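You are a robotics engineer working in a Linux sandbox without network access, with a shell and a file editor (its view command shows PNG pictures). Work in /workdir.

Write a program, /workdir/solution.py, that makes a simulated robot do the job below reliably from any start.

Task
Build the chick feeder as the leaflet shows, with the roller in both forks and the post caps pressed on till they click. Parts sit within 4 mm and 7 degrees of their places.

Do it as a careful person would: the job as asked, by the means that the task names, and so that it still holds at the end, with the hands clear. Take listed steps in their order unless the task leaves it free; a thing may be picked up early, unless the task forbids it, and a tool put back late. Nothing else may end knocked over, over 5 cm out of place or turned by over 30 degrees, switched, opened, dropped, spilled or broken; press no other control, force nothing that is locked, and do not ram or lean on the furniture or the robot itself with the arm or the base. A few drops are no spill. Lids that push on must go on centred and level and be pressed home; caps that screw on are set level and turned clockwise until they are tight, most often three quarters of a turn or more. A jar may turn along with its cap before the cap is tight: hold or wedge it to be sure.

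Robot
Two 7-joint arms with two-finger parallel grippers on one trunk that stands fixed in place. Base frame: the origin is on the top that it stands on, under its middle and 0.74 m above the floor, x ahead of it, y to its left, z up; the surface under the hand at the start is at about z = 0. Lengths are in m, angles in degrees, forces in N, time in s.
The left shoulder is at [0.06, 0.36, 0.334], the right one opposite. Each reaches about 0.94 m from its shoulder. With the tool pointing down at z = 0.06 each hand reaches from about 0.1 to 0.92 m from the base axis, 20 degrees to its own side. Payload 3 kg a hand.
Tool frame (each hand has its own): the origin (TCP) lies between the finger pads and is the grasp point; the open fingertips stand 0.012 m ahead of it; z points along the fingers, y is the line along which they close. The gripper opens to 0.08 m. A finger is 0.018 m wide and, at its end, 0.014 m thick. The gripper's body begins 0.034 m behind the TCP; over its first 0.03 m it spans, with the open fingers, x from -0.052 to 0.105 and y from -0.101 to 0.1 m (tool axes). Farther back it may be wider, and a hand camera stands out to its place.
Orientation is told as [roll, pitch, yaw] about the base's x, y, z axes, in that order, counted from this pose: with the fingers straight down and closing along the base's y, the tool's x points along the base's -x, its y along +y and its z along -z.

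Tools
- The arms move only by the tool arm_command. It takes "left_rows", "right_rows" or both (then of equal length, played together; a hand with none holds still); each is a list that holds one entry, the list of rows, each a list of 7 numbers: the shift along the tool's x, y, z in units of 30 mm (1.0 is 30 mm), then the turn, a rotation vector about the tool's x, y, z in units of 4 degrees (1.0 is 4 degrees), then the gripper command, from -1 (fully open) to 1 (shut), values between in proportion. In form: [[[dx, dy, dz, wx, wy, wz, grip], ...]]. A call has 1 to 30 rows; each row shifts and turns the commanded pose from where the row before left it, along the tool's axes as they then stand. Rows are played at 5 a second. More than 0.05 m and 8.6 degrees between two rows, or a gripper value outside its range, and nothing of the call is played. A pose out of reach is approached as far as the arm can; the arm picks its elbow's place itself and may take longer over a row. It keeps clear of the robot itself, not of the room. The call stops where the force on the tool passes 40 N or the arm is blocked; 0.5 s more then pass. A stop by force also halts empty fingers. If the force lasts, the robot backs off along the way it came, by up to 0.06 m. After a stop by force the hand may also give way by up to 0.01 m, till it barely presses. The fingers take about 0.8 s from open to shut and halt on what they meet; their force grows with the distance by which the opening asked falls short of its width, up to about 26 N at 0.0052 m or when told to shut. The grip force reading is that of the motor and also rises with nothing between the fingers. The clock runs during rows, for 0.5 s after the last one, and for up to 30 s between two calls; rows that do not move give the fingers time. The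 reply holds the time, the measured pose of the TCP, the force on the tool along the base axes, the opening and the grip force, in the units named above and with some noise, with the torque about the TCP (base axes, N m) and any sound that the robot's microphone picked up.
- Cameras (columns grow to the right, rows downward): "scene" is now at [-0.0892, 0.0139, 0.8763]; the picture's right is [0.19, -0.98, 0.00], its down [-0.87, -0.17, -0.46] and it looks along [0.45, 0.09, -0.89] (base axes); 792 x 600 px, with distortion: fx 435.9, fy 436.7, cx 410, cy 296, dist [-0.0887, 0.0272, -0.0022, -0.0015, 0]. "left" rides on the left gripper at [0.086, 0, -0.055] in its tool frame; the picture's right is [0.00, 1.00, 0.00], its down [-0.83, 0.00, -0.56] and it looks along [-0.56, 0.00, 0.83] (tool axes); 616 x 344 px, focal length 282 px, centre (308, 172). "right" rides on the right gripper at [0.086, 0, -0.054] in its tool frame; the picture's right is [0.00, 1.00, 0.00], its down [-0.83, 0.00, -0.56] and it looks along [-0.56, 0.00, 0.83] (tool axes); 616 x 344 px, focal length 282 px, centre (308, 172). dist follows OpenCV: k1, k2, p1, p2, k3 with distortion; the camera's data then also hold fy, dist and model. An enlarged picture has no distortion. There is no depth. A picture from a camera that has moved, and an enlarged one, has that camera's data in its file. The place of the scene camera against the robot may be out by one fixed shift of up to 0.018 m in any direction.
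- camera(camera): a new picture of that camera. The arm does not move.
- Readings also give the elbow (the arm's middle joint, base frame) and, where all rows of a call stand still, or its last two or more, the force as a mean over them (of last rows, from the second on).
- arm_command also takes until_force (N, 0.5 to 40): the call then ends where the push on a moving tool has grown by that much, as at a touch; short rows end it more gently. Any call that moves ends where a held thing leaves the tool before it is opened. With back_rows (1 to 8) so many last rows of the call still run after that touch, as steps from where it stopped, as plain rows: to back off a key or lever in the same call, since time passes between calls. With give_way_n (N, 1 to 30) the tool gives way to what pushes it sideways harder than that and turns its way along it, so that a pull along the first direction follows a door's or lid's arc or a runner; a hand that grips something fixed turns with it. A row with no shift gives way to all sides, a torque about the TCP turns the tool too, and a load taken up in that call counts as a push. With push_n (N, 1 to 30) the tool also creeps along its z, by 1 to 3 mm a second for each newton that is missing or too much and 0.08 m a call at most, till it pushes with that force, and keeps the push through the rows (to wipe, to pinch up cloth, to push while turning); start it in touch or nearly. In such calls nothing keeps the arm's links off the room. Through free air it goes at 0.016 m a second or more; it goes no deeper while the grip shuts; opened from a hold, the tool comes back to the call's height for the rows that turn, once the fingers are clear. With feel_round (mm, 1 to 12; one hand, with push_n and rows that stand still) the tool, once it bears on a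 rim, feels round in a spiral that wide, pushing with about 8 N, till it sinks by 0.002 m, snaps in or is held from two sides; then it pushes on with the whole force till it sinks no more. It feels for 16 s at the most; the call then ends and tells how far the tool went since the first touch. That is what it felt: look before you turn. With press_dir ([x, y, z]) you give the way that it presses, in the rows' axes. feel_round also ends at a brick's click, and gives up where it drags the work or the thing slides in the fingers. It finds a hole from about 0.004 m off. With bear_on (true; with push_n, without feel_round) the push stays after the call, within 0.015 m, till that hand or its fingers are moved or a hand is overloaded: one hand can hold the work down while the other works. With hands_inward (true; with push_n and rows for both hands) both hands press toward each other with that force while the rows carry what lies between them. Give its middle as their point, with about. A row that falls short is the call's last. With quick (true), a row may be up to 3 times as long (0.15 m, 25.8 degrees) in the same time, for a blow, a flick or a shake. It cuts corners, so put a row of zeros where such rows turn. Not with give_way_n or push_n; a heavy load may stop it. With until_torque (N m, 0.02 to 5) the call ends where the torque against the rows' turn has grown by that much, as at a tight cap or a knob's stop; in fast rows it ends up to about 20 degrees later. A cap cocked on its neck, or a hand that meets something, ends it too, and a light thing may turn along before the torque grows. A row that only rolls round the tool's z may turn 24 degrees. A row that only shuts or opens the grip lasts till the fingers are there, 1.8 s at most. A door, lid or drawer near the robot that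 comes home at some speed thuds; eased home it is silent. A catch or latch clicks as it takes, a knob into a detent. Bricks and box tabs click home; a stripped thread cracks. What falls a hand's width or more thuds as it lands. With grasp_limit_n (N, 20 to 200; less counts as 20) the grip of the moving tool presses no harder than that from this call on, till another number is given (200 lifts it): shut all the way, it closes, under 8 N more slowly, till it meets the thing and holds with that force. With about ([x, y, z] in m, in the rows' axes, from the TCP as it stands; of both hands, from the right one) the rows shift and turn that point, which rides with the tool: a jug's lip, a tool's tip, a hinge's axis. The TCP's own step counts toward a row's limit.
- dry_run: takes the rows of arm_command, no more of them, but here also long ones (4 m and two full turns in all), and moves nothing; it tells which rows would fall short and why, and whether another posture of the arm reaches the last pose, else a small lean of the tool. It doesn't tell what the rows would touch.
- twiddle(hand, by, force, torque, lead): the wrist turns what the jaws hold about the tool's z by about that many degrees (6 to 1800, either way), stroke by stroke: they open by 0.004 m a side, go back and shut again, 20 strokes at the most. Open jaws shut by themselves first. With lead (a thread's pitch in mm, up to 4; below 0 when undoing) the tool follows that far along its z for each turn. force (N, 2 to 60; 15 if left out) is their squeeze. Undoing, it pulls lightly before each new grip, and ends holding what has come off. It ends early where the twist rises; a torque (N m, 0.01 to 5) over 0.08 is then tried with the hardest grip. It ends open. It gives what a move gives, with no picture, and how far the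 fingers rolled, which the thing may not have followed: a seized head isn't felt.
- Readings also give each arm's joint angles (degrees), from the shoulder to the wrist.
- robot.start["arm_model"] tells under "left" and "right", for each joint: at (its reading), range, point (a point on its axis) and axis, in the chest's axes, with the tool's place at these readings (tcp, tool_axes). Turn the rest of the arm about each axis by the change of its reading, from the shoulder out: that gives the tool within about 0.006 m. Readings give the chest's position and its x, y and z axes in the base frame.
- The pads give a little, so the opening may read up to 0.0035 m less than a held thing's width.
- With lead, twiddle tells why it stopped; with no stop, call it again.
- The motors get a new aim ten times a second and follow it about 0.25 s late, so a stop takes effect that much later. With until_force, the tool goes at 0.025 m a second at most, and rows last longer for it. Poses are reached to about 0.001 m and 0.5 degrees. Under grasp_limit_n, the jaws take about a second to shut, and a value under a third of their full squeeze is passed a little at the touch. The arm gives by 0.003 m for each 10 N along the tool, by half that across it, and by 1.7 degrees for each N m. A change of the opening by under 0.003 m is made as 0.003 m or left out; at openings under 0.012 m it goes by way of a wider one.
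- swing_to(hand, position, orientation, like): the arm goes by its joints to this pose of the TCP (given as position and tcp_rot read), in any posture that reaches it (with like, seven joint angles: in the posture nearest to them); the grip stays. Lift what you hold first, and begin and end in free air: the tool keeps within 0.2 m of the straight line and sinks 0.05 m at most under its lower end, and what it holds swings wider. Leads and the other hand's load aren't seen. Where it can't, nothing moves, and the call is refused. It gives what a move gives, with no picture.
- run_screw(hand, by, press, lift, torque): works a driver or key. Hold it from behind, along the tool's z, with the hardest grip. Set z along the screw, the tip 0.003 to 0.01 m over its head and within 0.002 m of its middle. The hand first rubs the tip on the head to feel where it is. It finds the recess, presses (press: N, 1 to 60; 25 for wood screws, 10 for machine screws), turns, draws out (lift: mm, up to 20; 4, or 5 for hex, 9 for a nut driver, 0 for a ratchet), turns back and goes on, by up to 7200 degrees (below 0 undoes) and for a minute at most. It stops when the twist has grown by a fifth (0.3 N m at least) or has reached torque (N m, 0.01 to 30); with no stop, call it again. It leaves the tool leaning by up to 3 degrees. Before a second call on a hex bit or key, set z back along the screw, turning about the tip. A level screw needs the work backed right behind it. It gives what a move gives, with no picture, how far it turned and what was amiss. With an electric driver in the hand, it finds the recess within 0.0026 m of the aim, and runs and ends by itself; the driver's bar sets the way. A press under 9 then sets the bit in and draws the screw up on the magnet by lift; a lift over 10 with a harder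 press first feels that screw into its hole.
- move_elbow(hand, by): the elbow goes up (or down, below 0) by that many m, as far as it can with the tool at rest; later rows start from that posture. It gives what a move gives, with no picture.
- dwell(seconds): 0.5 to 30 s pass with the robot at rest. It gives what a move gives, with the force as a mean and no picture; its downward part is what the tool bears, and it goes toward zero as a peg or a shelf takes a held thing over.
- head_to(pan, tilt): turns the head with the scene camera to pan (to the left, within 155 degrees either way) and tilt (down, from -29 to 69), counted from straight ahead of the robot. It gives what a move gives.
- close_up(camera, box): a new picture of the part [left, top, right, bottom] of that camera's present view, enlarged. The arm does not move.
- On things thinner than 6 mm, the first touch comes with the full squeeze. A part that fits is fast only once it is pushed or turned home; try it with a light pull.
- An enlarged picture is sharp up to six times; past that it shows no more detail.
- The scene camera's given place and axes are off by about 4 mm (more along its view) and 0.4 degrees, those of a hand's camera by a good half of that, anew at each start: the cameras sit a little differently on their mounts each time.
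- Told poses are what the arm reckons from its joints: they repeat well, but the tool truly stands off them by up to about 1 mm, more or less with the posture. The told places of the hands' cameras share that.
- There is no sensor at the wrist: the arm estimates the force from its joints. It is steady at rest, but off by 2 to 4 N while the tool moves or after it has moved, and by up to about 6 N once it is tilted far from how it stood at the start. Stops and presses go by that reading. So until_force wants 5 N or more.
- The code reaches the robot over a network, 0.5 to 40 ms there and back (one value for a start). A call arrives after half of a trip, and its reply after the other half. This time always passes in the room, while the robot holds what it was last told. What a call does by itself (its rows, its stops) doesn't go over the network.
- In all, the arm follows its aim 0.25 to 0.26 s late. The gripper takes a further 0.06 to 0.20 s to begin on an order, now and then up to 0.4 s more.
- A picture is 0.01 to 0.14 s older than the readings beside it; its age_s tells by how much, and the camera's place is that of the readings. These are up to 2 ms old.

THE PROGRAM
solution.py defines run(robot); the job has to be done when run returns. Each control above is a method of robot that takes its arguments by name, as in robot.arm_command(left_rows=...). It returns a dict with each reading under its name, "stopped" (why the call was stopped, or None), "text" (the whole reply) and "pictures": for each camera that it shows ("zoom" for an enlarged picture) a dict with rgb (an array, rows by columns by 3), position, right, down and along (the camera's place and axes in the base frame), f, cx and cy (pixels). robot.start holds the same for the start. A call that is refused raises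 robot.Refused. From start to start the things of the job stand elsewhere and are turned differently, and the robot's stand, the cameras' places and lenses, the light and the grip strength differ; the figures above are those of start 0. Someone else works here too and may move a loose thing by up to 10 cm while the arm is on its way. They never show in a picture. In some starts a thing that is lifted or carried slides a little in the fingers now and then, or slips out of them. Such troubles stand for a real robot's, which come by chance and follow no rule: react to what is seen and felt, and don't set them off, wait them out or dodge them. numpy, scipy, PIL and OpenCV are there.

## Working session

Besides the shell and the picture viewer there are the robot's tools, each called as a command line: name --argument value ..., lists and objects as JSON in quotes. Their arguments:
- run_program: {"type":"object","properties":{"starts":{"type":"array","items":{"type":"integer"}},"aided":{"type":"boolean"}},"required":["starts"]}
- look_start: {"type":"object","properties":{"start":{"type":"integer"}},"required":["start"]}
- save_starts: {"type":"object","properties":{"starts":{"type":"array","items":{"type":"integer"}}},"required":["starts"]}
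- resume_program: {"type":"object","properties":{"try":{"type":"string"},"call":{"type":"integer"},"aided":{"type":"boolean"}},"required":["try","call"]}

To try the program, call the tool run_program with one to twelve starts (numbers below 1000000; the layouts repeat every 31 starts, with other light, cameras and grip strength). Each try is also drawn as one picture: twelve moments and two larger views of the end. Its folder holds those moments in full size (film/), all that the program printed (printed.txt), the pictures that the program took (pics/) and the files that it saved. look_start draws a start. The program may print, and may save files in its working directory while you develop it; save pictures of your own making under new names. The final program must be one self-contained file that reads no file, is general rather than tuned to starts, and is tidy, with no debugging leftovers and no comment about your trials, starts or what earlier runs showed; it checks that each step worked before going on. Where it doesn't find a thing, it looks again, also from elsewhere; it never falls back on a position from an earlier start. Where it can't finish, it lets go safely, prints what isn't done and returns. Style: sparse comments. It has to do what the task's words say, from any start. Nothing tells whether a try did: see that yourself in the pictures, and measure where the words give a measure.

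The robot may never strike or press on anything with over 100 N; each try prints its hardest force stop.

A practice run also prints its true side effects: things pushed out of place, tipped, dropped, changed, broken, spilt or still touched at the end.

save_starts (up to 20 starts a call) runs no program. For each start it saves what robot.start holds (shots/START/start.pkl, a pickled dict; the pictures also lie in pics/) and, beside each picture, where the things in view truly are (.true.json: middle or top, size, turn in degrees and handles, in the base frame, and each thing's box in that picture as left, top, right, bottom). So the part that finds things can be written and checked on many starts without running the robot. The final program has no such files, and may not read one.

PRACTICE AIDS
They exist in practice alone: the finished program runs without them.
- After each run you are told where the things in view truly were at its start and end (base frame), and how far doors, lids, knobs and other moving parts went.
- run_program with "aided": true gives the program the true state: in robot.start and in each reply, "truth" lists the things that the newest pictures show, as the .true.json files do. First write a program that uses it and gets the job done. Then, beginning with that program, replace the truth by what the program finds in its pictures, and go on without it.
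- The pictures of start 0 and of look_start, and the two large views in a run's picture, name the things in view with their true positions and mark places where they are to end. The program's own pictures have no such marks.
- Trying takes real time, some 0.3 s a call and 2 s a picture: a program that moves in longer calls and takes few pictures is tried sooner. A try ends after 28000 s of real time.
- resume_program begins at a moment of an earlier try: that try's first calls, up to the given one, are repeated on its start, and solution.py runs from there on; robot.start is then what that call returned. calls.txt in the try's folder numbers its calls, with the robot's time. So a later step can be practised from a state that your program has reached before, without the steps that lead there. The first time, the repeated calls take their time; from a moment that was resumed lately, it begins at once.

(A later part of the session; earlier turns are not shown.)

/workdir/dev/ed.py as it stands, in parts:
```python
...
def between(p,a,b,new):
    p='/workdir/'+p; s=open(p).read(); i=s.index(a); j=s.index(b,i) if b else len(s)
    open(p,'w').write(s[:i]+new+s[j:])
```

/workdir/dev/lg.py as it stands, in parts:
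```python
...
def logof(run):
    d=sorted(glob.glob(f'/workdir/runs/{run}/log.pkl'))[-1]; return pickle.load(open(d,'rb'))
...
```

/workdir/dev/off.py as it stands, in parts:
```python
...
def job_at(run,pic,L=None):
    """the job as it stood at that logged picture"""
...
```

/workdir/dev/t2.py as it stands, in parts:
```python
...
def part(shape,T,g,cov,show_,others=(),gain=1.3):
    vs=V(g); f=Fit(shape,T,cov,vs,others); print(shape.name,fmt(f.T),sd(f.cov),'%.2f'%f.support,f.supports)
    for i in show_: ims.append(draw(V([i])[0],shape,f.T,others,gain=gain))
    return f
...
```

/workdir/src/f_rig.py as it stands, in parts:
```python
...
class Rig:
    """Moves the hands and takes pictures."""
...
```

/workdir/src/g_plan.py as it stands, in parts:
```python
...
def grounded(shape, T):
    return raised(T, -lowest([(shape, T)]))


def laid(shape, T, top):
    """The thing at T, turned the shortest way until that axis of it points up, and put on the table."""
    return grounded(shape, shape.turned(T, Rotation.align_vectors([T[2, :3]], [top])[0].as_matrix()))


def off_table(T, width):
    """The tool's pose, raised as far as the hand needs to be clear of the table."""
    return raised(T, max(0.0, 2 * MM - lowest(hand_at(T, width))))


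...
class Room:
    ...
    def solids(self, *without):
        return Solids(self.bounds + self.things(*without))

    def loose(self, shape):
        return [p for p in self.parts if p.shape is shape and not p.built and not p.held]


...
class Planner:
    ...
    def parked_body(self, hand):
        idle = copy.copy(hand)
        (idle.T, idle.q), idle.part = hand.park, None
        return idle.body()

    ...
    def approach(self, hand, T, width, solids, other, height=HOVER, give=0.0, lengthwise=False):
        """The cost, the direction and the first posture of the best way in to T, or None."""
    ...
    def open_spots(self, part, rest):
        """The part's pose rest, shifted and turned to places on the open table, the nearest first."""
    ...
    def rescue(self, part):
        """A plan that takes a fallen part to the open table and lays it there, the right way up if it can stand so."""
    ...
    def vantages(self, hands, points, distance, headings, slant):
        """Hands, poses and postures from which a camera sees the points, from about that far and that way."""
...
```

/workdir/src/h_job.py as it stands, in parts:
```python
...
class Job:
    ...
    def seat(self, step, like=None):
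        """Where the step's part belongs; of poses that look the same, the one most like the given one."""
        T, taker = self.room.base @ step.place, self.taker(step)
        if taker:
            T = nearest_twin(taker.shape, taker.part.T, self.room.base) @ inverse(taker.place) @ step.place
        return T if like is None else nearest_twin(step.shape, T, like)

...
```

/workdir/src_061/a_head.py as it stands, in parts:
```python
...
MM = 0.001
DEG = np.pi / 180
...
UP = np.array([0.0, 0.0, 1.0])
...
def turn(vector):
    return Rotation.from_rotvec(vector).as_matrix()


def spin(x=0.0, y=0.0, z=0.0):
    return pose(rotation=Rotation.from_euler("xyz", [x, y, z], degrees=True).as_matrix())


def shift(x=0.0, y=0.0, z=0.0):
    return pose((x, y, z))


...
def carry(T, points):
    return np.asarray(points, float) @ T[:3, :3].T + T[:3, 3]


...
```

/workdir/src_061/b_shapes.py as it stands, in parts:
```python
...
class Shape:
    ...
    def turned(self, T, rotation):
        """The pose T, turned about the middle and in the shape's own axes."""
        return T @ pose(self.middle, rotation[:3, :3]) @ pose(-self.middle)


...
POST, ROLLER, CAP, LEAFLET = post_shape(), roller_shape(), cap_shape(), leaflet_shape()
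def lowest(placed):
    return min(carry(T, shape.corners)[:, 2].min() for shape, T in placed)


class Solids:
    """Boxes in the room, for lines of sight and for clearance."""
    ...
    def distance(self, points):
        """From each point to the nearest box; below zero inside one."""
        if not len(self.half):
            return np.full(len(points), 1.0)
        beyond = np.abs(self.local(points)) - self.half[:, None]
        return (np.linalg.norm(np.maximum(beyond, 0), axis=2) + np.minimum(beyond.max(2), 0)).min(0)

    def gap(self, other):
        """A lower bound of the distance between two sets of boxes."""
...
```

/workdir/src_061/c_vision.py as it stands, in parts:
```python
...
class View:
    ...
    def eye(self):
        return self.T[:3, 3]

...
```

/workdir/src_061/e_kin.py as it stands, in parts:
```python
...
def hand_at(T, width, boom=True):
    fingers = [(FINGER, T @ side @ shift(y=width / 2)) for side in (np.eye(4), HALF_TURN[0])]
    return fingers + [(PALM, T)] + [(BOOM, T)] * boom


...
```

```bash
cd /workdir && grep -v "  #.*until_force" runs/068_start223/log.txt | cut -c1-170 | head -40
```

```text
  relay None cpu 0.0
FETCH cap [167.3 -311.9 0.0][0.0 0.0 -0.9]
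  dry runs 155 refused 44
#721 t=0 PICK cap left cost 14.4 tool [12.2 4.4 17.9][0.0 -30.0 -160.0] part [167.3 -311.9 0.0][0.0 0.0 -0.9]
  sight pic 1 0.77 0.72 [-1.45 -0.18 -0.59][0.02 -0.06 -8.90] err[-0.2 -0.1 -0.6] tilt 0
  sight pic 2 0.69 0.69 [0.70 0.21 0.86][-0.02 0.05 0.01] err[0.5 0.1 0.3] tilt 0
  sight pic 3 0.55 0.68 [-0.01 0.03 -0.00][0.03 0.02 -0.10] err[0.5 0.1 0.3] tilt 0
  #741 t=841 arm_c l {} [179.5 -309.2 103.9] F [0.2, 0.6, -2.0] w 0.0 stopped in row 4 (left hand): the held thing left the tool; the commanded pose is now the measured o
  !! Dropped the cap slipped out of the fingers
  RETRIEVE cap pic 11 [166.5 -311.9 0.3][0.0 0.0 -9.9] None
  tumbled 2 -0.02 [322.5 -391.4 22.3][111.3 22.2 -172.7] err[121.6 0.1 2.3] tilt 90
  tumbled 3 0.32 [214.7 -378.3 32.5][-67.0 65.6 149.2] err[6.7 -0.8 16.9] tilt 90
  tumbled 4 0.47 [208.4 -379.8 15.1][75.9 10.0 -77.3] err[-1.0 0.9 0.2] tilt 90
  tumbled 5 0.51 [209.1 -380.0 15.8][19.6 -79.7 -2.7] err[-0.3 0.4 0.3] tilt 90
  tumbled 6 0.57 [209.1 -380.0 15.7][18.7 -79.4 -1.7] err[-0.3 0.3 0.2] tilt 90
  fallen cap pic 15 views 6 0.69 [0.70 0.00 0.70 0.70 0.64 0.70] [193.0 -386.3 16.2][53.2 -89.5 149.5] err[0.3 0.2 -0.7] tilt 90 cpu 6.2
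  REVIEWED t=931 pic 16 [('cap', '[193 -386 17]')] missing []
  relay None cpu 8.6
FETCH cap [193.0 -386.3 17.0][-157.3 -90.0 0.0]
  rescue 5.1 [181.7 -243.5 17.0][-157.3 -90.0 0.0] cpu 2.4
  dry runs 20 refused 7
#788 t=931 PICK cap left cost 5.1 tool [1.9 -0.0 7.0][0.0 75.0 0.0] part [193.0 -386.3 17.0][-157.3 -90.0 0.0]
  sight pic 16 0.65 0.70 [-0.10 0.21 -0.49][0.02 0.01 -0.01] err[0.2 0.4 -0.5] tilt 90
  sight pic 17 0.63 0.67 [-0.03 -0.06 0.02][0.04 0.01 0.13] err[0.2 0.4 -0.5] tilt 90
  sight pic 18 0.82 0.72 [-0.62 -0.38 -0.03][-0.07 0.23 0.66] err[-0.5 0.1 -0.5] tilt 90
  held [33.3] hold vs nominal [0.28 -0.01 0.05][0.01 0.16 0.07]
  let go, spring 0.0
  RETRIEVE cap pic 26 [181.2 -244.1 17.0][-127.6 -89.8 -29.7] None
  tumbled 2 0.98 [197.2 -235.5 23.3][-120.4 -67.5 145.7] err[-0.6 0.5 4.5] tilt 90
  tumbled 3 0.87 [198.2 -235.8 18.4][-92.9 -68.8 123.9] err[0.5 -0.5 1.3] tilt 90
  tumbled 4 0.88 [198.5 -236.3 17.6][-83.5 -73.4 111.9] err[0.5 -0.5 0.9] tilt 90
  tumbled 5 0.88 [197.9 -235.5 17.0][-89.9 -80.3 118.2] err[-0.1 0.2 -0.0] tilt 90
  fallen cap pic 29 views 5 0.67 [0.65 0.76 0.61 0.63 0.75] [198.4 -236.7 16.2][-91.2 1.1 112.9] err[0.1 -0.3 -1.0] tilt 90 cpu 6.5
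  REVIEWED t=1048 pic 30 [('cap', '[198 -237 17]')] missing []
  fetched True [181.2 -244.1 17.0][-127.6 -89.8 -29.7]
  relay None cpu 13.4
FETCH cap [198.4 -236.7 17.0][-90.0 -0.0 112.9]
  rescue 1.6 [198.3 -236.5 17.0][-90.0 -0.0 112.9] cpu 5.0
  dry runs 25 refused 2
#858 t=1048 PICK cap left cost 1.6 tool [0.0 -1.9 7.0][180.0 -75.0 -90.0] part [198.4 -236.7 17.0][-90.0 -0.0 112.9]
```

```bash
cd /workdir; grep -vE "stops so far|sight|tumbled|until_force|let go|dry runs|RETRIEVE|REVIEWED|fetched|FETCH" runs/068_start223/log.txt | cut -c1-150 | sed -n 10,75p; tail -1 runs/068_start223/log.txt
```

```text
  fallen cap pic 29 views 5 0.67 [0.65 0.76 0.61 0.63 0.75] [198.4 -236.7 16.2][-91.2 1.1 112.9] err[0.1 -0.3 -1.0] tilt 90 cpu 6.5
  relay None cpu 13.4
  rescue 1.6 [198.3 -236.5 17.0][-90.0 -0.0 112.9] cpu 5.0
#858 t=1048 PICK cap left cost 1.6 tool [0.0 -1.9 7.0][180.0 -75.0 -90.0] part [198.4 -236.7 17.0][-90.0 -0.0 112.9]
  held [33.3] hold vs nominal [-0.72 0.01 -4.10][0.21 -0.15 0.09]
  fallen cap pic 42 views 4 0.67 [0.68 0.77 0.64 0.61] [197.0 -237.1 16.4][-90.9 1.8 113.4] err[-0.3 0.3 -0.7] tilt 90 cpu 4.8
  relay None cpu 12.5
  rescue 3.3 [198.3 -236.4 17.0][-90.0 0.0 113.4] cpu 4.7
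#928 t=1146 PICK cap left cost 3.3 tool [-0.0 -1.9 7.0][180.0 -75.0 -90.0] part [197.0 -237.1 17.0][-90.0 -0.0 113.4]
  held [33.3] hold vs nominal [-1.30 -0.02 -3.89][-0.08 0.13 -0.17]
  fallen cap pic 56 views 5 0.68 [0.71 0.77 0.62 0.65 0.68] [198.8 -236.3 16.5][-91.0 1.5 113.8] err[0.6 0.1 -0.7] tilt 90 cpu 6.1
  relay None cpu 13.2
  rescue 5.0 [198.2 -236.4 17.0][-90.0 -0.0 113.8] cpu 5.0
#1003 t=1265 PICK cap left cost 5.0 tool [-0.0 -1.9 7.0][180.0 -75.0 -90.0] part [198.8 -236.3 17.0][-90.0 -0.0 113.8]
  held [33.3] hold vs nominal [-0.95 -0.01 -3.87][-0.27 -0.04 -0.05]
  #1048 t=1401 swing l {} [522.7 23.7 455.6] F [0.9, -0.5, -0.2] w 0.0472  ['posture off 8: [21.6, 2.3, 15.1, 97.4, -1.8, 81.2, -54.1] vs [ 30.   2.  
  fallen cap pic 71 views 6 0.64 [0.67 0.83 0.59 0.58 0.72 0.55] [198.6 -236.3 16.4][-91.2 0.9 113.9] err[0.4 0.1 -0.8] tilt 90 cpu 7.1
  !! Trouble no cap was found that can be taken
  fallen cap pic 81 views 4 0.67 [0.68 0.79 0.63 0.62] [198.7 -236.2 16.5][125.1 88.4 -31.2] err[0.4 0.1 -0.7] tilt 90 cpu 4.9
  relay None cpu 13.6
  rescue 3.7 [198.2 -236.4 17.0][156.3 90.0 0.0] cpu 5.0
#1104 t=1455 PICK cap left cost 3.7 tool [-1.9 0.0 7.0][-180.0 -75.0 180.0] part [198.7 -236.2 17.0][156.3 90.0 0.0]
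  held [33.3] hold vs nominal [-1.36 0.03 -3.76][0.14 -0.03 0.22]
  fallen cap pic 95 views 5 0.69 [0.64 0.83 0.62 0.65 0.75] [197.7 -237.1 16.7][-90.9 0.9 114.1] err[0.5 0.2 -0.5] tilt 90 cpu 6.0
  relay None cpu 13.5
  rescue 7.4 [198.2 -236.3 17.0][-90.0 -0.0 114.1] cpu 4.9
#1177 t=1574 PICK cap left cost 7.4 tool [0.0 -1.9 7.0][180.0 -75.0 -90.0] part [197.7 -237.1 17.0][-90.0 -0.0 114.1]
  held [33.3] hold vs nominal [-1.30 -0.01 -3.96][-0.02 -0.19 -0.10]
  fallen cap pic 109 views 5 0.70 [0.75 0.81 0.67 0.63 0.69] [199.3 -236.0 16.5][128.2 88.7 -27.6] err[0.1 0.3 -0.6] tilt 90 cpu 6.2
  relay None cpu 13.9
  rescue 6.1 [198.2 -236.3 17.0][155.8 90.0 0.0] cpu 5.1
#1251 t=1695 PICK cap left cost 6.1 tool [-1.9 -0.0 7.0][-180.0 -75.0 180.0] part [199.3 -236.0 17.0][155.8 90.0 0.0]
  held [33.3] hold vs nominal [-1.19 -0.01 -4.00][-0.03 0.14 -0.10]
  fallen cap pic 123 views 5 0.66 [0.72 0.78 0.60 0.64 0.62] [198.1 -236.1 16.4][-90.8 0.8 114.7] err[-0.0 0.2 -0.7] tilt 90 cpu 6.0
  relay None cpu 13.7
  rescue 9.8 [198.2 -236.2 17.0][-90.0 -0.0 114.7] cpu 5.4
#1322 t=1815 PICK cap left cost 9.8 tool [0.0 -1.9 7.0][-180.0 -75.0 -90.0] part [198.1 -236.1 17.0][-90.0 -0.0 114.7]
  held [33.3] hold vs nominal [-0.84 0.04 -4.29][0.10 -0.20 0.31]
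  fallen cap pic 136 views 4 0.67 [0.67 0.81 0.63 0.64] [198.7 -236.3 16.3][-91.0 1.1 115.7] err[0.6 -0.2 -0.9] tilt 90 cpu 4.7
  !! Trouble no cap was found that can be taken
  fallen cap pic 146 views 4 0.65 [0.65 0.79 0.58 0.61] [198.6 -236.4 16.5][-90.7 1.4 115.3] err[0.5 -0.2 -0.6] tilt 90 cpu 4.0
  relay None cpu 13.5
  rescue 11.5 [198.1 -236.1 17.0][-90.0 0.0 115.3] cpu 5.3
#1413 t=1957 PICK cap left cost 11.5 tool [-0.0 -1.9 7.0][-180.0 -75.0 -90.0] part [198.6 -236.4 17.0][-90.0 0.0 115.3]
  held [33.3] hold vs nominal [0.39 0.01 -3.85][0.16 -0.55 0.11]
  fallen cap pic 159 views 4 0.66 [0.62 0.79 0.65 0.62] [198.6 -236.3 16.5][-90.8 1.0 115.2] err[0.4 -0.2 -0.6] tilt 90 cpu 4.9
  relay None cpu 14.5
  rescue 12.5 [193.0 -151.5 17.0][-90.0 0.0 160.2] cpu 5.4
#1489 t=2055 PICK cap right cost 12.5 tool [0.0 -14.1 7.0][-180.0 -60.0 -90.0] part [198.6 -236.3 17.0][-90.0 0.0 115.2]
  held [33.3] hold vs nominal [0.05 -0.02 -4.03][0.11 -0.09 -0.02]
  fallen cap pic 174 views 6 0.66 [0.69 0.70 0.73 0.57 0.72 0.60] [193.4 -151.7 16.0][53.8 88.8 -56.5] err[0.2 -0.2 -0.9] tilt 90 cpu 7.5
  relay None cpu 21.1
  rescue 0.5 [193.1 -151.6 17.0][110.3 90.0 0.0] cpu 9.8
#1543 t=2190 PICK cap left cost 0.5 tool [-0.0 0.0 7.0][0.0 -90.0 0.0] part [193.4 -151.7 17.0][110.3 90.0 0.0]
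  held [33.3] hold vs nominal [0.48 0.02 -4.02][-0.39 0.12 0.13]
  #1565 t=2263 swing l {} [486.0 44.5 371.4] F [0.4, -0.2, -0.1] w 0.0472  ['posture off 9: [37.7, -4.4, 0.2, 117.9, -4.5, 66.9, -13.8] vs [ 29.  -4. 
  fallen cap pic 191 views 8 0.67 [0.70 0.73 0.76 0.59 0.78 0.55 0.65 0.71] [193.0 -151.4 16.2][89.9 -0.9 -20.2] err[-0.1 0.1 -0.8] tilt 90 cpu 9.8
  relay None cpu 21.0
  rescue 1.2 [193.1 -151.6 17.0][90.0 0.0 -20.2] cpu 9.8
#1604 t=2377 PICK cap left cost 1.2 tool [0.0 0.0 7.0][-90.0 -90.0 0.0] part [193.0 -151.4 17.0][90.0 0.0 -20.2]
  held [33.3] hold vs nominal [-0.65 -0.07 -4.05][0.20 0.16 -0.53]
  #1634 t=2464 swing l {} [487.3 44.7 370.0] F [0.5, 1.2, -0.4] w 0.0475  ['posture off 8: [36.8, -4.1, 1.1, 117.7, -5.0, 67.0, -13.9] vs [ 29.  -4.  
  fallen cap pic 207 views 7 0.65 [0.74 0.72 0.71 0.54 0.73 0.62 0.59] [193.3 -151.5 16.1][70.3 88.7 -39.5] err[0.3 -0.0 -0.8] tilt 90 cpu 8.8
  !! Trouble no cap was found that can be taken
  fallen cap pic 218 views 5 0.69 [0.78 0.66 0.58 0.80 0.67] [187.2 -168.3 16.6][91.1 1.2 159.6] err[0.3 0.1 -0.6] tilt 90 cpu 6.0
  relay None cpu 21.3
END t=2966 calls 1846 real 2573 cpu 1217
```

```bash
cd /workdir/dev && python3 - <<'P'
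from ed import edit,between
between('src/g_plan.py','    def rescue(self','    def vantages(','''    def rescue(self, part):
        """A plan that takes a fallen part to the open table and lays it there, the right way up if it can stand so."""
        shape, there, pickups = part.shape, self.room.solids(part), self.pickups(part)
        on_edge = shape.half > 2 * shape.half.min()

        def cramped(spot):
            """Low where a hand has room to come at the part from the side of its top."""
            way = carry(spot, shape.middle) + np.outer((0.1, 0.18, 0.26), spot[:3, 2] * (1, 1, 0) + 0.7 * UP)
            return np.maximum(0, 0.12 - there.distance(way)).sum()

        for top in sorted([*np.eye(3), *-np.eye(3)], key=lambda axis: 9 * abs(on_edge @ axis) - 2 * axis[2] - part.T[2, :3] @ axis):
            rest = laid(shape, part.T, top)
            drops = [(-lowest(hand_at(rest @ plan.grasp.shut, plan.grasp.opening)) / MM, plan) for plan in pickups]
            fitting = sorted((pair for pair in drops if pair[0] < 10), key=lambda pair: max(pair[0], 0) / 3 + pair[1].cost)
            spots = [shape.turned(spot, turn(top * turned * DEG))
                     for spot in itertools.islice(self.open_spots(part, rest), 6) for turned in range(0, 360, 45)]
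            spots = [spot for spot in spots if np.abs(carry(spot - part.T, shape.corners)).max() > 0.015]
            for (_, plan), spot in itertools.product(fitting[:6], sorted(spots, key=cramped)):
                width, other = plan.grasp.width + 12 * MM, self.parked_body(self.rig.other(plan.hand))
                way = self.approach(plan.hand, off_table(spot @ plan.grasp.shut, width), width, there, other, 0.04)
                if way and way[0] < 2 and Solids([(shape, spot)]).gap(there) > 0.04:
                    return plan._replace(seat=spot)
        return None

''')
P
grep -n -A4 "^def carry" ../src/a_head.py; cat > t101.py <<'P'
from off import *
import time,multiprocessing as mp
def fake(self,hand,poses,width,margin): return all(Solids(hand_at(T,width)).gap(Solids(self.trunk[1:]))>0.016+margin for T in poses)
Rig.allows=fake
L=logof('068_start223')
def case(k):
    j=job_at('068_start223',31,L); pl=j.planner; part=j.room.loose(CAP)[0]; part.rest=None
    step=next(s for s in j.steps if not s.part); rng=np.random.default_rng(k); sol=j.room.solids(part)
    while k:
        T=grounded(CAP,shift(rng.uniform(.1,.55),rng.uniform(-.6,.3))@spin(z=rng.uniform(0,360))@spin(y=rng.choice([90,90,180])))
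        if 0.003<Solids([(CAP,T)]).gap(sol) and sol.distance(T[None,:3,3])[0]<0.09: part.T=T; break
    out=[fmt(part.T)]
    for i in range(5):
        if part.upright: out.append('upright'); break
        p=pl.rescue(part)
        if not p: out.append('NONE'); break
        part.T=p.seat; out.append('%s %.1f %s up%.0f'%(p.hand.name[0],p.cost,np.round(p.seat[:2,3]*1000),p.seat[2,2]))
    return ' | '.join(out)
with mp.Pool(min(8,os.cpu_count())) as P:
    for r in P.imap(case,range(32)): print(r)
P
nproc; time OMP_NUM_THREADS=1 python3 t101.py
```

```text
52:def carry(T, points):
53-    return np.asarray(points, float) @ T[:3, :3].T + T[:3, 3]
54-
55-
56-def nudged(T, delta):
2
[ 198.22 -236.81   17.  ] [-90.    -0.   112.97] | l 1.6 [198. -76.] up0 | l 0.5 [ 187. -168.] up-0 | r 22.1 [ 190. -160.] up1 | upright
[330.32 255.42  18.  ] [-180.     0.  -128.1] | r 5.5 [477. 274.] up-0 | l 22.8 [550. 280.] up1 | upright
[ 217.73 -331.36   17.  ] [66.88 90.    0.  ] | NONE
[ 142.36 -210.19   17.  ] [-172.46   90.      0.  ] | l 7.3 [ 147. -192.] up0 | l 2.0 [ 158. -117.] up0 | r 25.4 [150. 160.] up1 | upright
[179.96 -52.03  18.  ] [180.     0.    73.75] | l 7.4 [155.   8.] up-0 | r 2.7 [145. 152.] up-0 | r 23.1 [150. 160.] up1 | upright
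[462.25 127.15  17.  ] [174.48  90.     0.  ] | l 0.3 [504. 113.] up0 | l 21.0 [590. 120.] up1 | upright
[ 482.59 -591.99   17.  ] [ 7.64 90.    0.  ] | r 20.9 [ 590. -600.] up1 | upright
[469.55 117.36  18.  ] [180.     0.   -11.54] | l 8.6 [595. 192.] up0 | l 21.9 [590. 200.] up1 | upright
[ 491.45 -248.02   18.  ] [180.     0.   -22.36] | NONE
[ 491.61 -341.86   18.  ] [180.     0.    37.13] | r 9.0 [ 590. -640.] up-1 | r 8.1 [ 278. -643.] up0 | r 24.1 [ 230. -640.] up1 | upright
[ 530.2  -413.09   17.  ] [61.76 90.    0.  ] | NONE
[166.57 235.39  17.  ] [-25.35  90.     0.  ] | r 23.0 [310. 320.] up1 | upright
[ 257.45 -392.51   17.  ] [118.64  90.     0.  ] | l 6.3 [ 187. -151.] up0 | l 0.5 [187. -71.] up0 | l 22.6 [ 190. -160.] up1 | upright
[489.16 169.77  18.  ] [180.     0.   111.97] | r 6.6 [477. 274.] up-0 | l 22.9 [550. 280.] up1 | upright
[128.6  -17.81  18.  ] [180.     0.    84.98] | l 8.5 [159. 159.] up0 | r 0.9 [239. 159.] up0 | r 24.5 [230. 240.] up1 | upright
[ 255.41 -188.69   17.  ] [ 8.66 90.    0.  ] | l 0.5 [ 239. -201.] up0 | l 24.8 [ 190. -120.] up1 | upright
[ 277.71 -349.8    17.  ] [15.96 90.    0.  ] | l 2.5 [ 199. -162.] up0 | l 23.4 [ 190. -160.] up1 | upright
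[ 196.72 -252.76   17.  ] [-154.14   90.      0.  ] | l 4.0 [229. -71.] up0 | l 1.1 [191. -89.] up0 | r 24.4 [ 190. -160.] up1 | upright
[431.29 216.65  17.  ] [40.1 90.   0. ] | l 22.8 [390. 320.] up1 | upright
[289.17 233.28  18.  ] [180.     0.   -81.41] | r 6.0 [159. 159.] up0 | r 0.9 [263. 274.] up0 | l 21.1 [350. 320.] up1 | upright
[ 226.03 -184.97   17.  ] [-43.82  90.     0.  ] | l 0.8 [ 199. -160.] up0 | r 32.5 [ 190. -160.] up1 | upright
[383.82 282.73  17.  ] [-152.43   90.      0.  ] | l 26.9 [390. 320.] up1 | upright
[197.42 117.32  17.  ] [-151.52   90.      0.  ] | r 0.5 [266. 232.] up0 | l 21.8 [270. 320.] up1 | upright
[198.11  44.93  18.  ] [180.     0.   -10.55] | r 10.9 [199. 158.] up-0 | r 25.2 [190. 160.] up1 | upright
[ 248.62 -235.34   17.  ] [153.09  90.     0.  ] | l 1.0 [ 187. -169.] up0 | r 21.8 [ 190. -160.] up1 | upright
[ 512.58 -281.56   18.  ] [180.     0.   102.85] | NONE
[ 191.06 -368.43   18.  ] [180.     0.    18.14] | NONE
[ 189.52 -336.2    17.  ] [20.37 90.    0.  ] | l 3.7 [ 187. -168.] up0 | r 21.9 [ 190. -160.] up1 | upright
[483.33 196.4   18.  ] [180.     0.    95.66] | r 6.7 [477. 274.] up0 | l 22.5 [550. 280.] up1 | upright
[ 271.1  -578.89   17.  ] [-85.76  90.     0.  ] | r 2.6 [ 279. -638.] up0 | r 21.7 [ 230. -640.] up1 | upright
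[452.21 180.82  17.  ] [-117.52   90.      0.  ] | l 0.8 [507. 191.] up0 | l 21.1 [590. 200.] up1 | upright
[ 506.43 -539.09   17.  ] [117.82  90.     0.  ] | r 4.8 [ 674. -552.] up0 | r 21.2 [ 670. -640.] up1 | upright
multiprocessing/pool.py:125: UserWarning: Gimbal lock detected. Setting third angle to zero since it is not possible to uniquely determine all angles.
  result = (True, func(*args, **kwds))
multiprocessing/pool.py:125: UserWarning: Gimbal lock detected. Setting third angle to zero since it is not possible to uniquely determine all angles.
  result = (True, func(*args, **kwds))

real	3m46.573s
user	6m38.419s
sys	0m12.078s
```

```bash
cd /workdir && ls dev src && wc -l src/*.py && cat dev/build.sh && cat dev/s.sh && cat dev/an.sh
```

```text
dev:
an.sh
build.sh
d.sh
dbg.py
ed.py
exlib.py
fall.py
l.sh
lg.py
load.py
log.txt
m.png
m1.png
m2.png
m3.png
ml.py
mont.py
mp.py
ms
mset.py
off.py
ov.py
plot.py
pr.py
rect.py
res.sh
s.sh
solution_054.py
t1.py
t10.py
t100.py
t101.py
t11.py
t12.py
t13.py
t14.py
t15.py
t16.py
t17.py
t18.py
t19.py
t2.py
t20.py
t21.py
t22.py
t23.py
t24.py
t25.py
t3.py
t30.py
t31.py
t32.py
t33.py
t34.py
t35.py
t36.py
t4.py
t40.py
t41.py
t42.py
t43.py
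t44.py
t5.py
t50.py
t51.py
t52.py
t53.py
t54.py
t55.py
t56.py
t57.py
t58.py
t59.py
t6.py
t60.py
t61.py
t62.py
t63.py
t64.py
t65.py
t66.py
t67.py
t68.py
t69.py
t7.py
t70.py
t71.py
t72.py
t73.py
t74.py
t75.py
t76.py
t77.py
t78.py
t79.py
t8.py
t80.py
t81.py
t82.py
t9.py
t90.py
t91.py
t92.py
t93.py
t94.py
t95.pkl
t95.py
t96.py
t97.py
top.py
tr.sh
truth.py
x1.py
x2.py
x3.py
x4.py
x5.py
x6.py
x7.py
x8.py
x9.py
xd.py
xd2.py
xh.py
xprobe.py
xprobe2.py
xs.py
xs2.py
z1.py

src:
a_head.py
b_shapes.py
c_vision.py
d_find.py
e_kin.py
f_rig.py
g_plan.py
h_job.py
    97 src/a_head.py
   204 src/b_shapes.py
   239 src/c_vision.py
   259 src/d_find.py
   147 src/e_kin.py
   199 src/f_rig.py
   478 src/g_plan.py
   668 src/h_job.py
  2291 total
#!/bin/sh
# build.sh [extra files...] : src + extras -> solution.py
cd /workdir && cat src/*.py "$@" > solution.py && python3 -m py_compile solution.py && rm -rf __pycache__
#!/bin/sh
# s.sh RUNPREFIX : short summary of each log of that call
for d in /workdir/runs/$1*/; do echo "== $(basename $d) built $(grep -c BUILT $d/log.txt) snaps $(grep -c snap $d/log.txt) $(tail -1 $d/log.txt)"; grep -E "!!|REFUSED|FINAL|FETCH|fetched|Error|enter [1-9]|enter . False|thud|missing \['" $d/log.txt | sed 's/^ *//' | cut -c1-${W:-110} | uniq -c | sed 's/^ *1 / /' | head -${N:-10}; done
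#!/bin/sh
# an.sh RUNPREFIX.. : steps that needed more than one try
for p in "$@"; do for f in /workdir/runs/$p*/log.txt; do awk -v f=$(basename $(dirname $f)) '/PICK/ {k=$4} /enter [0-9]+ False/ {n[k]++} /hook/ {h++} END {for (k in n) s=s" "k":"n[k]; if (s) print f, s}' $f; done; done
```

```bash
cd /workdir && diff -ru dev/src_061 src 2>/dev/null | head -400 || ls -d src_* dev/src_*
```

```text
(no output)
```

```bash
cd /workdir && ls; for d in src_061 src_053; do ls -d $d; done; diff -ru src_061 src | head -420
```

```text
dev
pics
runs
shots
solution.py
src
src_024
src_027
src_033
src_034
src_037
src_038
src_040
src_043
src_044
src_046
src_048
src_053
src_061
start0
src_061
src_053
diff -ru src_061/f_rig.py src/f_rig.py
--- src_061/f_rig.py	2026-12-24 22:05:24.575470474 +0000
+++ src/f_rig.py	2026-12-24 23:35:18.281518498 +0000
@@ -22,6 +22,10 @@
     return shift(*(way * height)) @ T
 
 
+def grip_for(width):
+    return float(np.clip(1 - 2 * width / OPEN, -1, 1))
+
+
 class Hand:
     """One arm. T is where its tool is, aim where it was told to be, hold the part's pose in the tool's frame."""
 
@@ -41,6 +45,15 @@
         self.q, self.force = value("joint angles"), value("wrist_force")
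         self.width = float(value("gripper_width"))
 
+    def rows(self, target, count, grip):
+        """The arguments of a command that takes the tool straight to the target in that many rows."""
+        rows, T, delta = [], self.aim, offset(self.aim, target) / count
+        for _ in range(count):
+            local = delta.reshape(2, 3) @ T[:3, :3]
+            rows.append(numbers([*local[0] / 0.03, *local[1] / (4 * DEG), grip]))
+            T = nudged(T, delta)
+        return {f"{self.name}_rows": [rows]}
+
     def empty(self):
         return self.width < self.held_width - min(self.held_width / 2, 6 * MM)
 
@@ -61,7 +74,7 @@
     """Moves the hands and takes pictures."""
 
     def __init__(self, robot):
-        self.robot, self.mounts, self.balance, self.heard = robot, Mounts(), {}, ""
+        self.robot, self.mounts, self.balance, self.allowed, self.heard = robot, Mounts(), {}, {}, ""
         start = robot.start
         chest = pose(start["chest position"], np.array(start["chest axes"]).T)
         self.hands = [Hand(name, Arm(start["arm_model"][name], chest)) for name in HANDS]
@@ -85,7 +98,7 @@
 
     def moved(self, hand, reply, aim):
         self.note(reply)
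-        hand.aim = hand.T if aim is None or reply["stopped"] else aim
+        hand.aim = hand.T if aim is None or reply["stopped"] or "out of reach" in reply["text"] else aim
         if hand.part and hand.empty():
             raise Dropped(f"the {hand.part.shape.name} slipped out of the fingers")
         return reply["stopped"]
@@ -94,14 +107,21 @@
         """A straight move. Tells why it was stopped, if it was."""
         distance, angle = apart(hand.aim, target)
         count = int(np.clip(np.ceil(max(distance / step, angle / min(7.0, 300 * step))), 1, 30))
-        rows, T, delta = [], hand.aim, offset(hand.aim, target) / count
-        for _ in range(count):
-            local = delta.reshape(2, 3) @ T[:3, :3]
-            rows.append(numbers([*local[0] / 0.03, *local[1] / (4 * DEG), hand.grip]))
-            T = nudged(T, delta)
-        reply = self.robot.arm_command(**{f"{hand.name}_rows": [rows]}, **options)
+        reply = self.robot.arm_command(**hand.rows(target, count, hand.grip), **options)
         return self.moved(hand, reply, target)
 
+    def allows(self, hand, poses, width, margin):
+        """Whether the robot, which keeps its own distance from the arms' feet, lets the hand get to all the poses."""
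+        for T, foot in itertools.product(poses, self.trunk[1:]):
+            nearer = raised(T, margin, unit((foot[1] - T)[:3, 3] * (1, 1, 0)))
+            key = (hand.name, round(width, 3), *np.round(nearer, 3).ravel())
+            if key not in self.allowed and Solids(hand_at(nearer, width)).gap(Solids([foot])) < 0.03:
+                text = self.robot.dry_run(**hand.rows(nearer, 1, grip_for(width)))["text"]
+                self.allowed[key] = "no clear posture" not in text or "other arm" in text
+            if not self.allowed.get(key, True):
+                return False
+        return True
+
     def go(self, hand, target, **options):
         """A straight move through free air, which has to arrive."""
         stopped = self.glide(hand, target, **options)
@@ -127,7 +147,7 @@
         return self.moved(hand, self.robot.arm_command(**{f"{hand.name}_rows": [rows]}, press_dir=down, **options), None)
 
     def jaws(self, hand, width):
-        grip = float(np.clip(1 - 2 * width / OPEN, -1, 1))
+        grip = grip_for(width)
         if grip != hand.grip:
             hand.grip = grip
             self.note(self.robot.arm_command(**{f"{hand.name}_rows": [[[0.0] * 6 + [grip]] * 2]}))
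diff -ru src_061/g_plan.py src/g_plan.py
--- src_061/g_plan.py	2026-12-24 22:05:24.575623853 +0000
+++ src/g_plan.py	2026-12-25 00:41:54.342865810 +0000
@@ -154,6 +154,7 @@
     CAP: pinches(CAP, grid(0, 0, (7, 13)), (0, 1)),
 }
 HOVER = 0.085
+TIGHT = 8  # the cost of a pose that the robot only just allows
 MEETING = (0.35, -0.12, 0.26), (0.55, 0.12, 0.36)  # the space in which a part changes hands
 Plan = namedtuple("Plan", "cost part hand grasp seat then", defaults=[None])
 
@@ -226,17 +227,21 @@
                 cost = max(cost, arm.strain(q[None])[0])
             else:
                 if cost < most:
-                    return cost + 80 * max(0, 0.015 - min(gaps)), q
+                    tight = not self.rig.allows(hand, poses[::-1], width, 6 * MM)
+                    if tight and not self.rig.allows(hand, poses[::-1], width, -give):
+                        return None
+                    return cost + 80 * max(0, 0.015 - min(gaps)) + TIGHT * tight, q
         return None
 
     def approach(self, hand, T, width, solids, other, height=HOVER, give=0.0, lengthwise=False):
         """The cost, the direction and the first posture of the best way in to T, or None."""
-        leaning, rolled = T[2, 2] > -0.99 and height == HOVER, abs(T[2, 1]) > 0.15
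+        leaning, rolled, ways = T[2, 2] > -0.99 and height == HOVER, abs(T[2, 1]) > 0.15, []
         for way in [-T[:3, 2]] if lengthwise or rolled else [UP] + [-T[:3, 2], unit(-T[:3, 2] * (2, 2, 1))] * bool(leaning):
             found = self.reach(hand, [raised(T, h, way) for h in np.linspace(height, 0, 4)], width, solids, other, give)
-            if found:
-                return found[0], way, found[1]
-        return None
+            ways += [(found[0], way, found[1])] if found else []
+            if found and found[0] < TIGHT:
+                break
+        return min(ways, key=lambda option: option[0], default=None)
 
     def plan(self, part, seats, height, fine=True):
         """The best hand, grasp, way in, posture and seat for taking the part to one of the seats, or None."""
@@ -367,13 +372,20 @@
         """A plan that takes a fallen part to the open table and lays it there, the right way up if it can stand so."""
         shape, there, pickups = part.shape, self.room.solids(part), self.pickups(part)
         on_edge = shape.half > 2 * shape.half.min()
+
+        def cramped(spot):
+            """Low where a hand has room to come at the part from the side of its top."""
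+            way = carry(spot, shape.middle) + np.outer((0.1, 0.18, 0.26), spot[:3, 2] * (1, 1, 0) + 0.7 * UP)
+            return np.maximum(0, 0.12 - there.distance(way)).sum()
+
         for top in sorted([*np.eye(3), *-np.eye(3)], key=lambda axis: 9 * abs(on_edge @ axis) - 2 * axis[2] - part.T[2, :3] @ axis):
             rest = laid(shape, part.T, top)
             drops = [(-lowest(hand_at(rest @ plan.grasp.shut, plan.grasp.opening)) / MM, plan) for plan in pickups]
             fitting = sorted((pair for pair in drops if pair[0] < 10), key=lambda pair: max(pair[0], 0) / 3 + pair[1].cost)
-            spots = list(itertools.islice(self.open_spots(part, rest), 6))
-            for (_, plan), spot, turned in itertools.product(fitting[:6], spots, range(0, 360, 45)):
-                spot = shape.turned(spot, turn(top * turned * DEG))
+            spots = [shape.turned(spot, turn(top * turned * DEG))
+                     for spot in itertools.islice(self.open_spots(part, rest), 6) for turned in range(0, 360, 45)]
+            spots = [spot for spot in spots if np.abs(carry(spot - part.T, shape.corners)).max() > 0.015]
+            for (_, plan), spot in itertools.product(fitting[:6], sorted(spots, key=cramped)):
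                 width, other = plan.grasp.width + 12 * MM, self.parked_body(self.rig.other(plan.hand))
                 way = self.approach(plan.hand, off_table(spot @ plan.grasp.shut, width), width, there, other, 0.04)
                 if way and way[0] < 2 and Solids([(shape, spot)]).gap(there) > 0.04:
diff -ru src_061/h_job.py src/h_job.py
--- src_061/h_job.py	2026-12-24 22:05:24.575368688 +0000
+++ src/h_job.py	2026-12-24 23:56:58.538431955 +0000
@@ -287,7 +287,7 @@
                 self.sight(hand, part, views, 2.0)
                 rig.go(hand, over(HOVER - 0.02))
                 break
-        if room_at(over(MM)) < -1.5 * MM:
+        if room_at(over(MM)) < -1.5 * MM or not rig.allows(hand, map(over, (0, 0.03, 0.06)), grasp.opening, -MM):
             raise Moved(f"the {part.shape.name} lies otherwise than it seemed")
         rig.go(hand, over(0.035))
         self.sight(hand, part, views, 1.5)
@@ -508,12 +508,13 @@
         spot = self.carry_to(hand, spots, 0.04)
         above, down = hand.aim, raised(hand.aim, -0.04, hand.way)
         self.rig.glide(hand, raised(down, -4 * MM), step=0.002, until_force=6)
-        if hand.T[2, 3] > down[2, 3] + early:
+        height = hand.T[2, 3] - down[2, 3]
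+        if height > early:
             self.rig.go(hand, above)
             raise Blocked(f"the {hand.part.shape.name} met something on its way down")
         if apart(spot, hand.part.T)[0] > 0.02:
             hand.part.failed = []
-        sure, part = hand.part.rest is not None and spot[2, 2] > 0.99, self.let_go(hand)
+        sure, part = hand.part.rest is not None and spot[2, 2] > 0.99 and height < 4 * MM, self.let_go(hand)
         part.T[2, 3], part.rest = spot[2, 3], spot[2, 3] if sure else None
 
     # ---- the steps
@@ -535,12 +536,18 @@
         return bool(plan)
 
     def look_ahead(self):
-        """Moves the roller and the caps aside in good time where the growing feeder would shut them in."""
+        """Moves the roller and the caps aside in good time where they are in the way or would be shut in."""
+        room = self.room
         for shape in (ROLLER, CAP):
             index = [step.shape for step in self.steps].index(shape)
             step, to_come = self.steps[index], [(s.shape, self.seat(s)) for s in self.steps[:index]]
-            for part in self.room.loose(shape):
-                if not part.handy and len(part.failed) < 3 and not self.steps[index - 1].part:
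+            for part in room.loose(shape):
+                if self.steps[index - 1].part or part not in room.parts:
+                    continue
+                if part.rest is None and Solids([(shape, part.T)]).gap(Solids([(BASE, room.base)])) < 0.03:
+                    if len(part.failed) < 8:
+                        self.fetch(part, step, to_come)
+                elif not part.handy and len(part.failed) < 3:
                     plan = self.planner.plan_ahead(part, self.seats(step), step.hover, to_come)
                     part.handy = bool(plan and plan.cost < 6) or self.fetch(part, step, to_come)
 
```

```bash
cd /workdir && cp -r src src_069 && dev/build.sh dev/dbg.py && tail -5 solution.py && wc -l solution.py
```

```text
    n=self.robot.n; r=_allows(self,*a)
    if self.robot.n>n: STATE['dry']=STATE.get('dry',0)+self.robot.n-n; STATE['dryno']=STATE.get('dryno',0)+(not r)
    return r
Rig.allows=_al
wrap(Job,'pick',lambda j,pl:STATE.get('dry') and say('  dry runs',STATE.pop('dry'),'refused',STATE.pop('dryno')))
2430 solution.py
```

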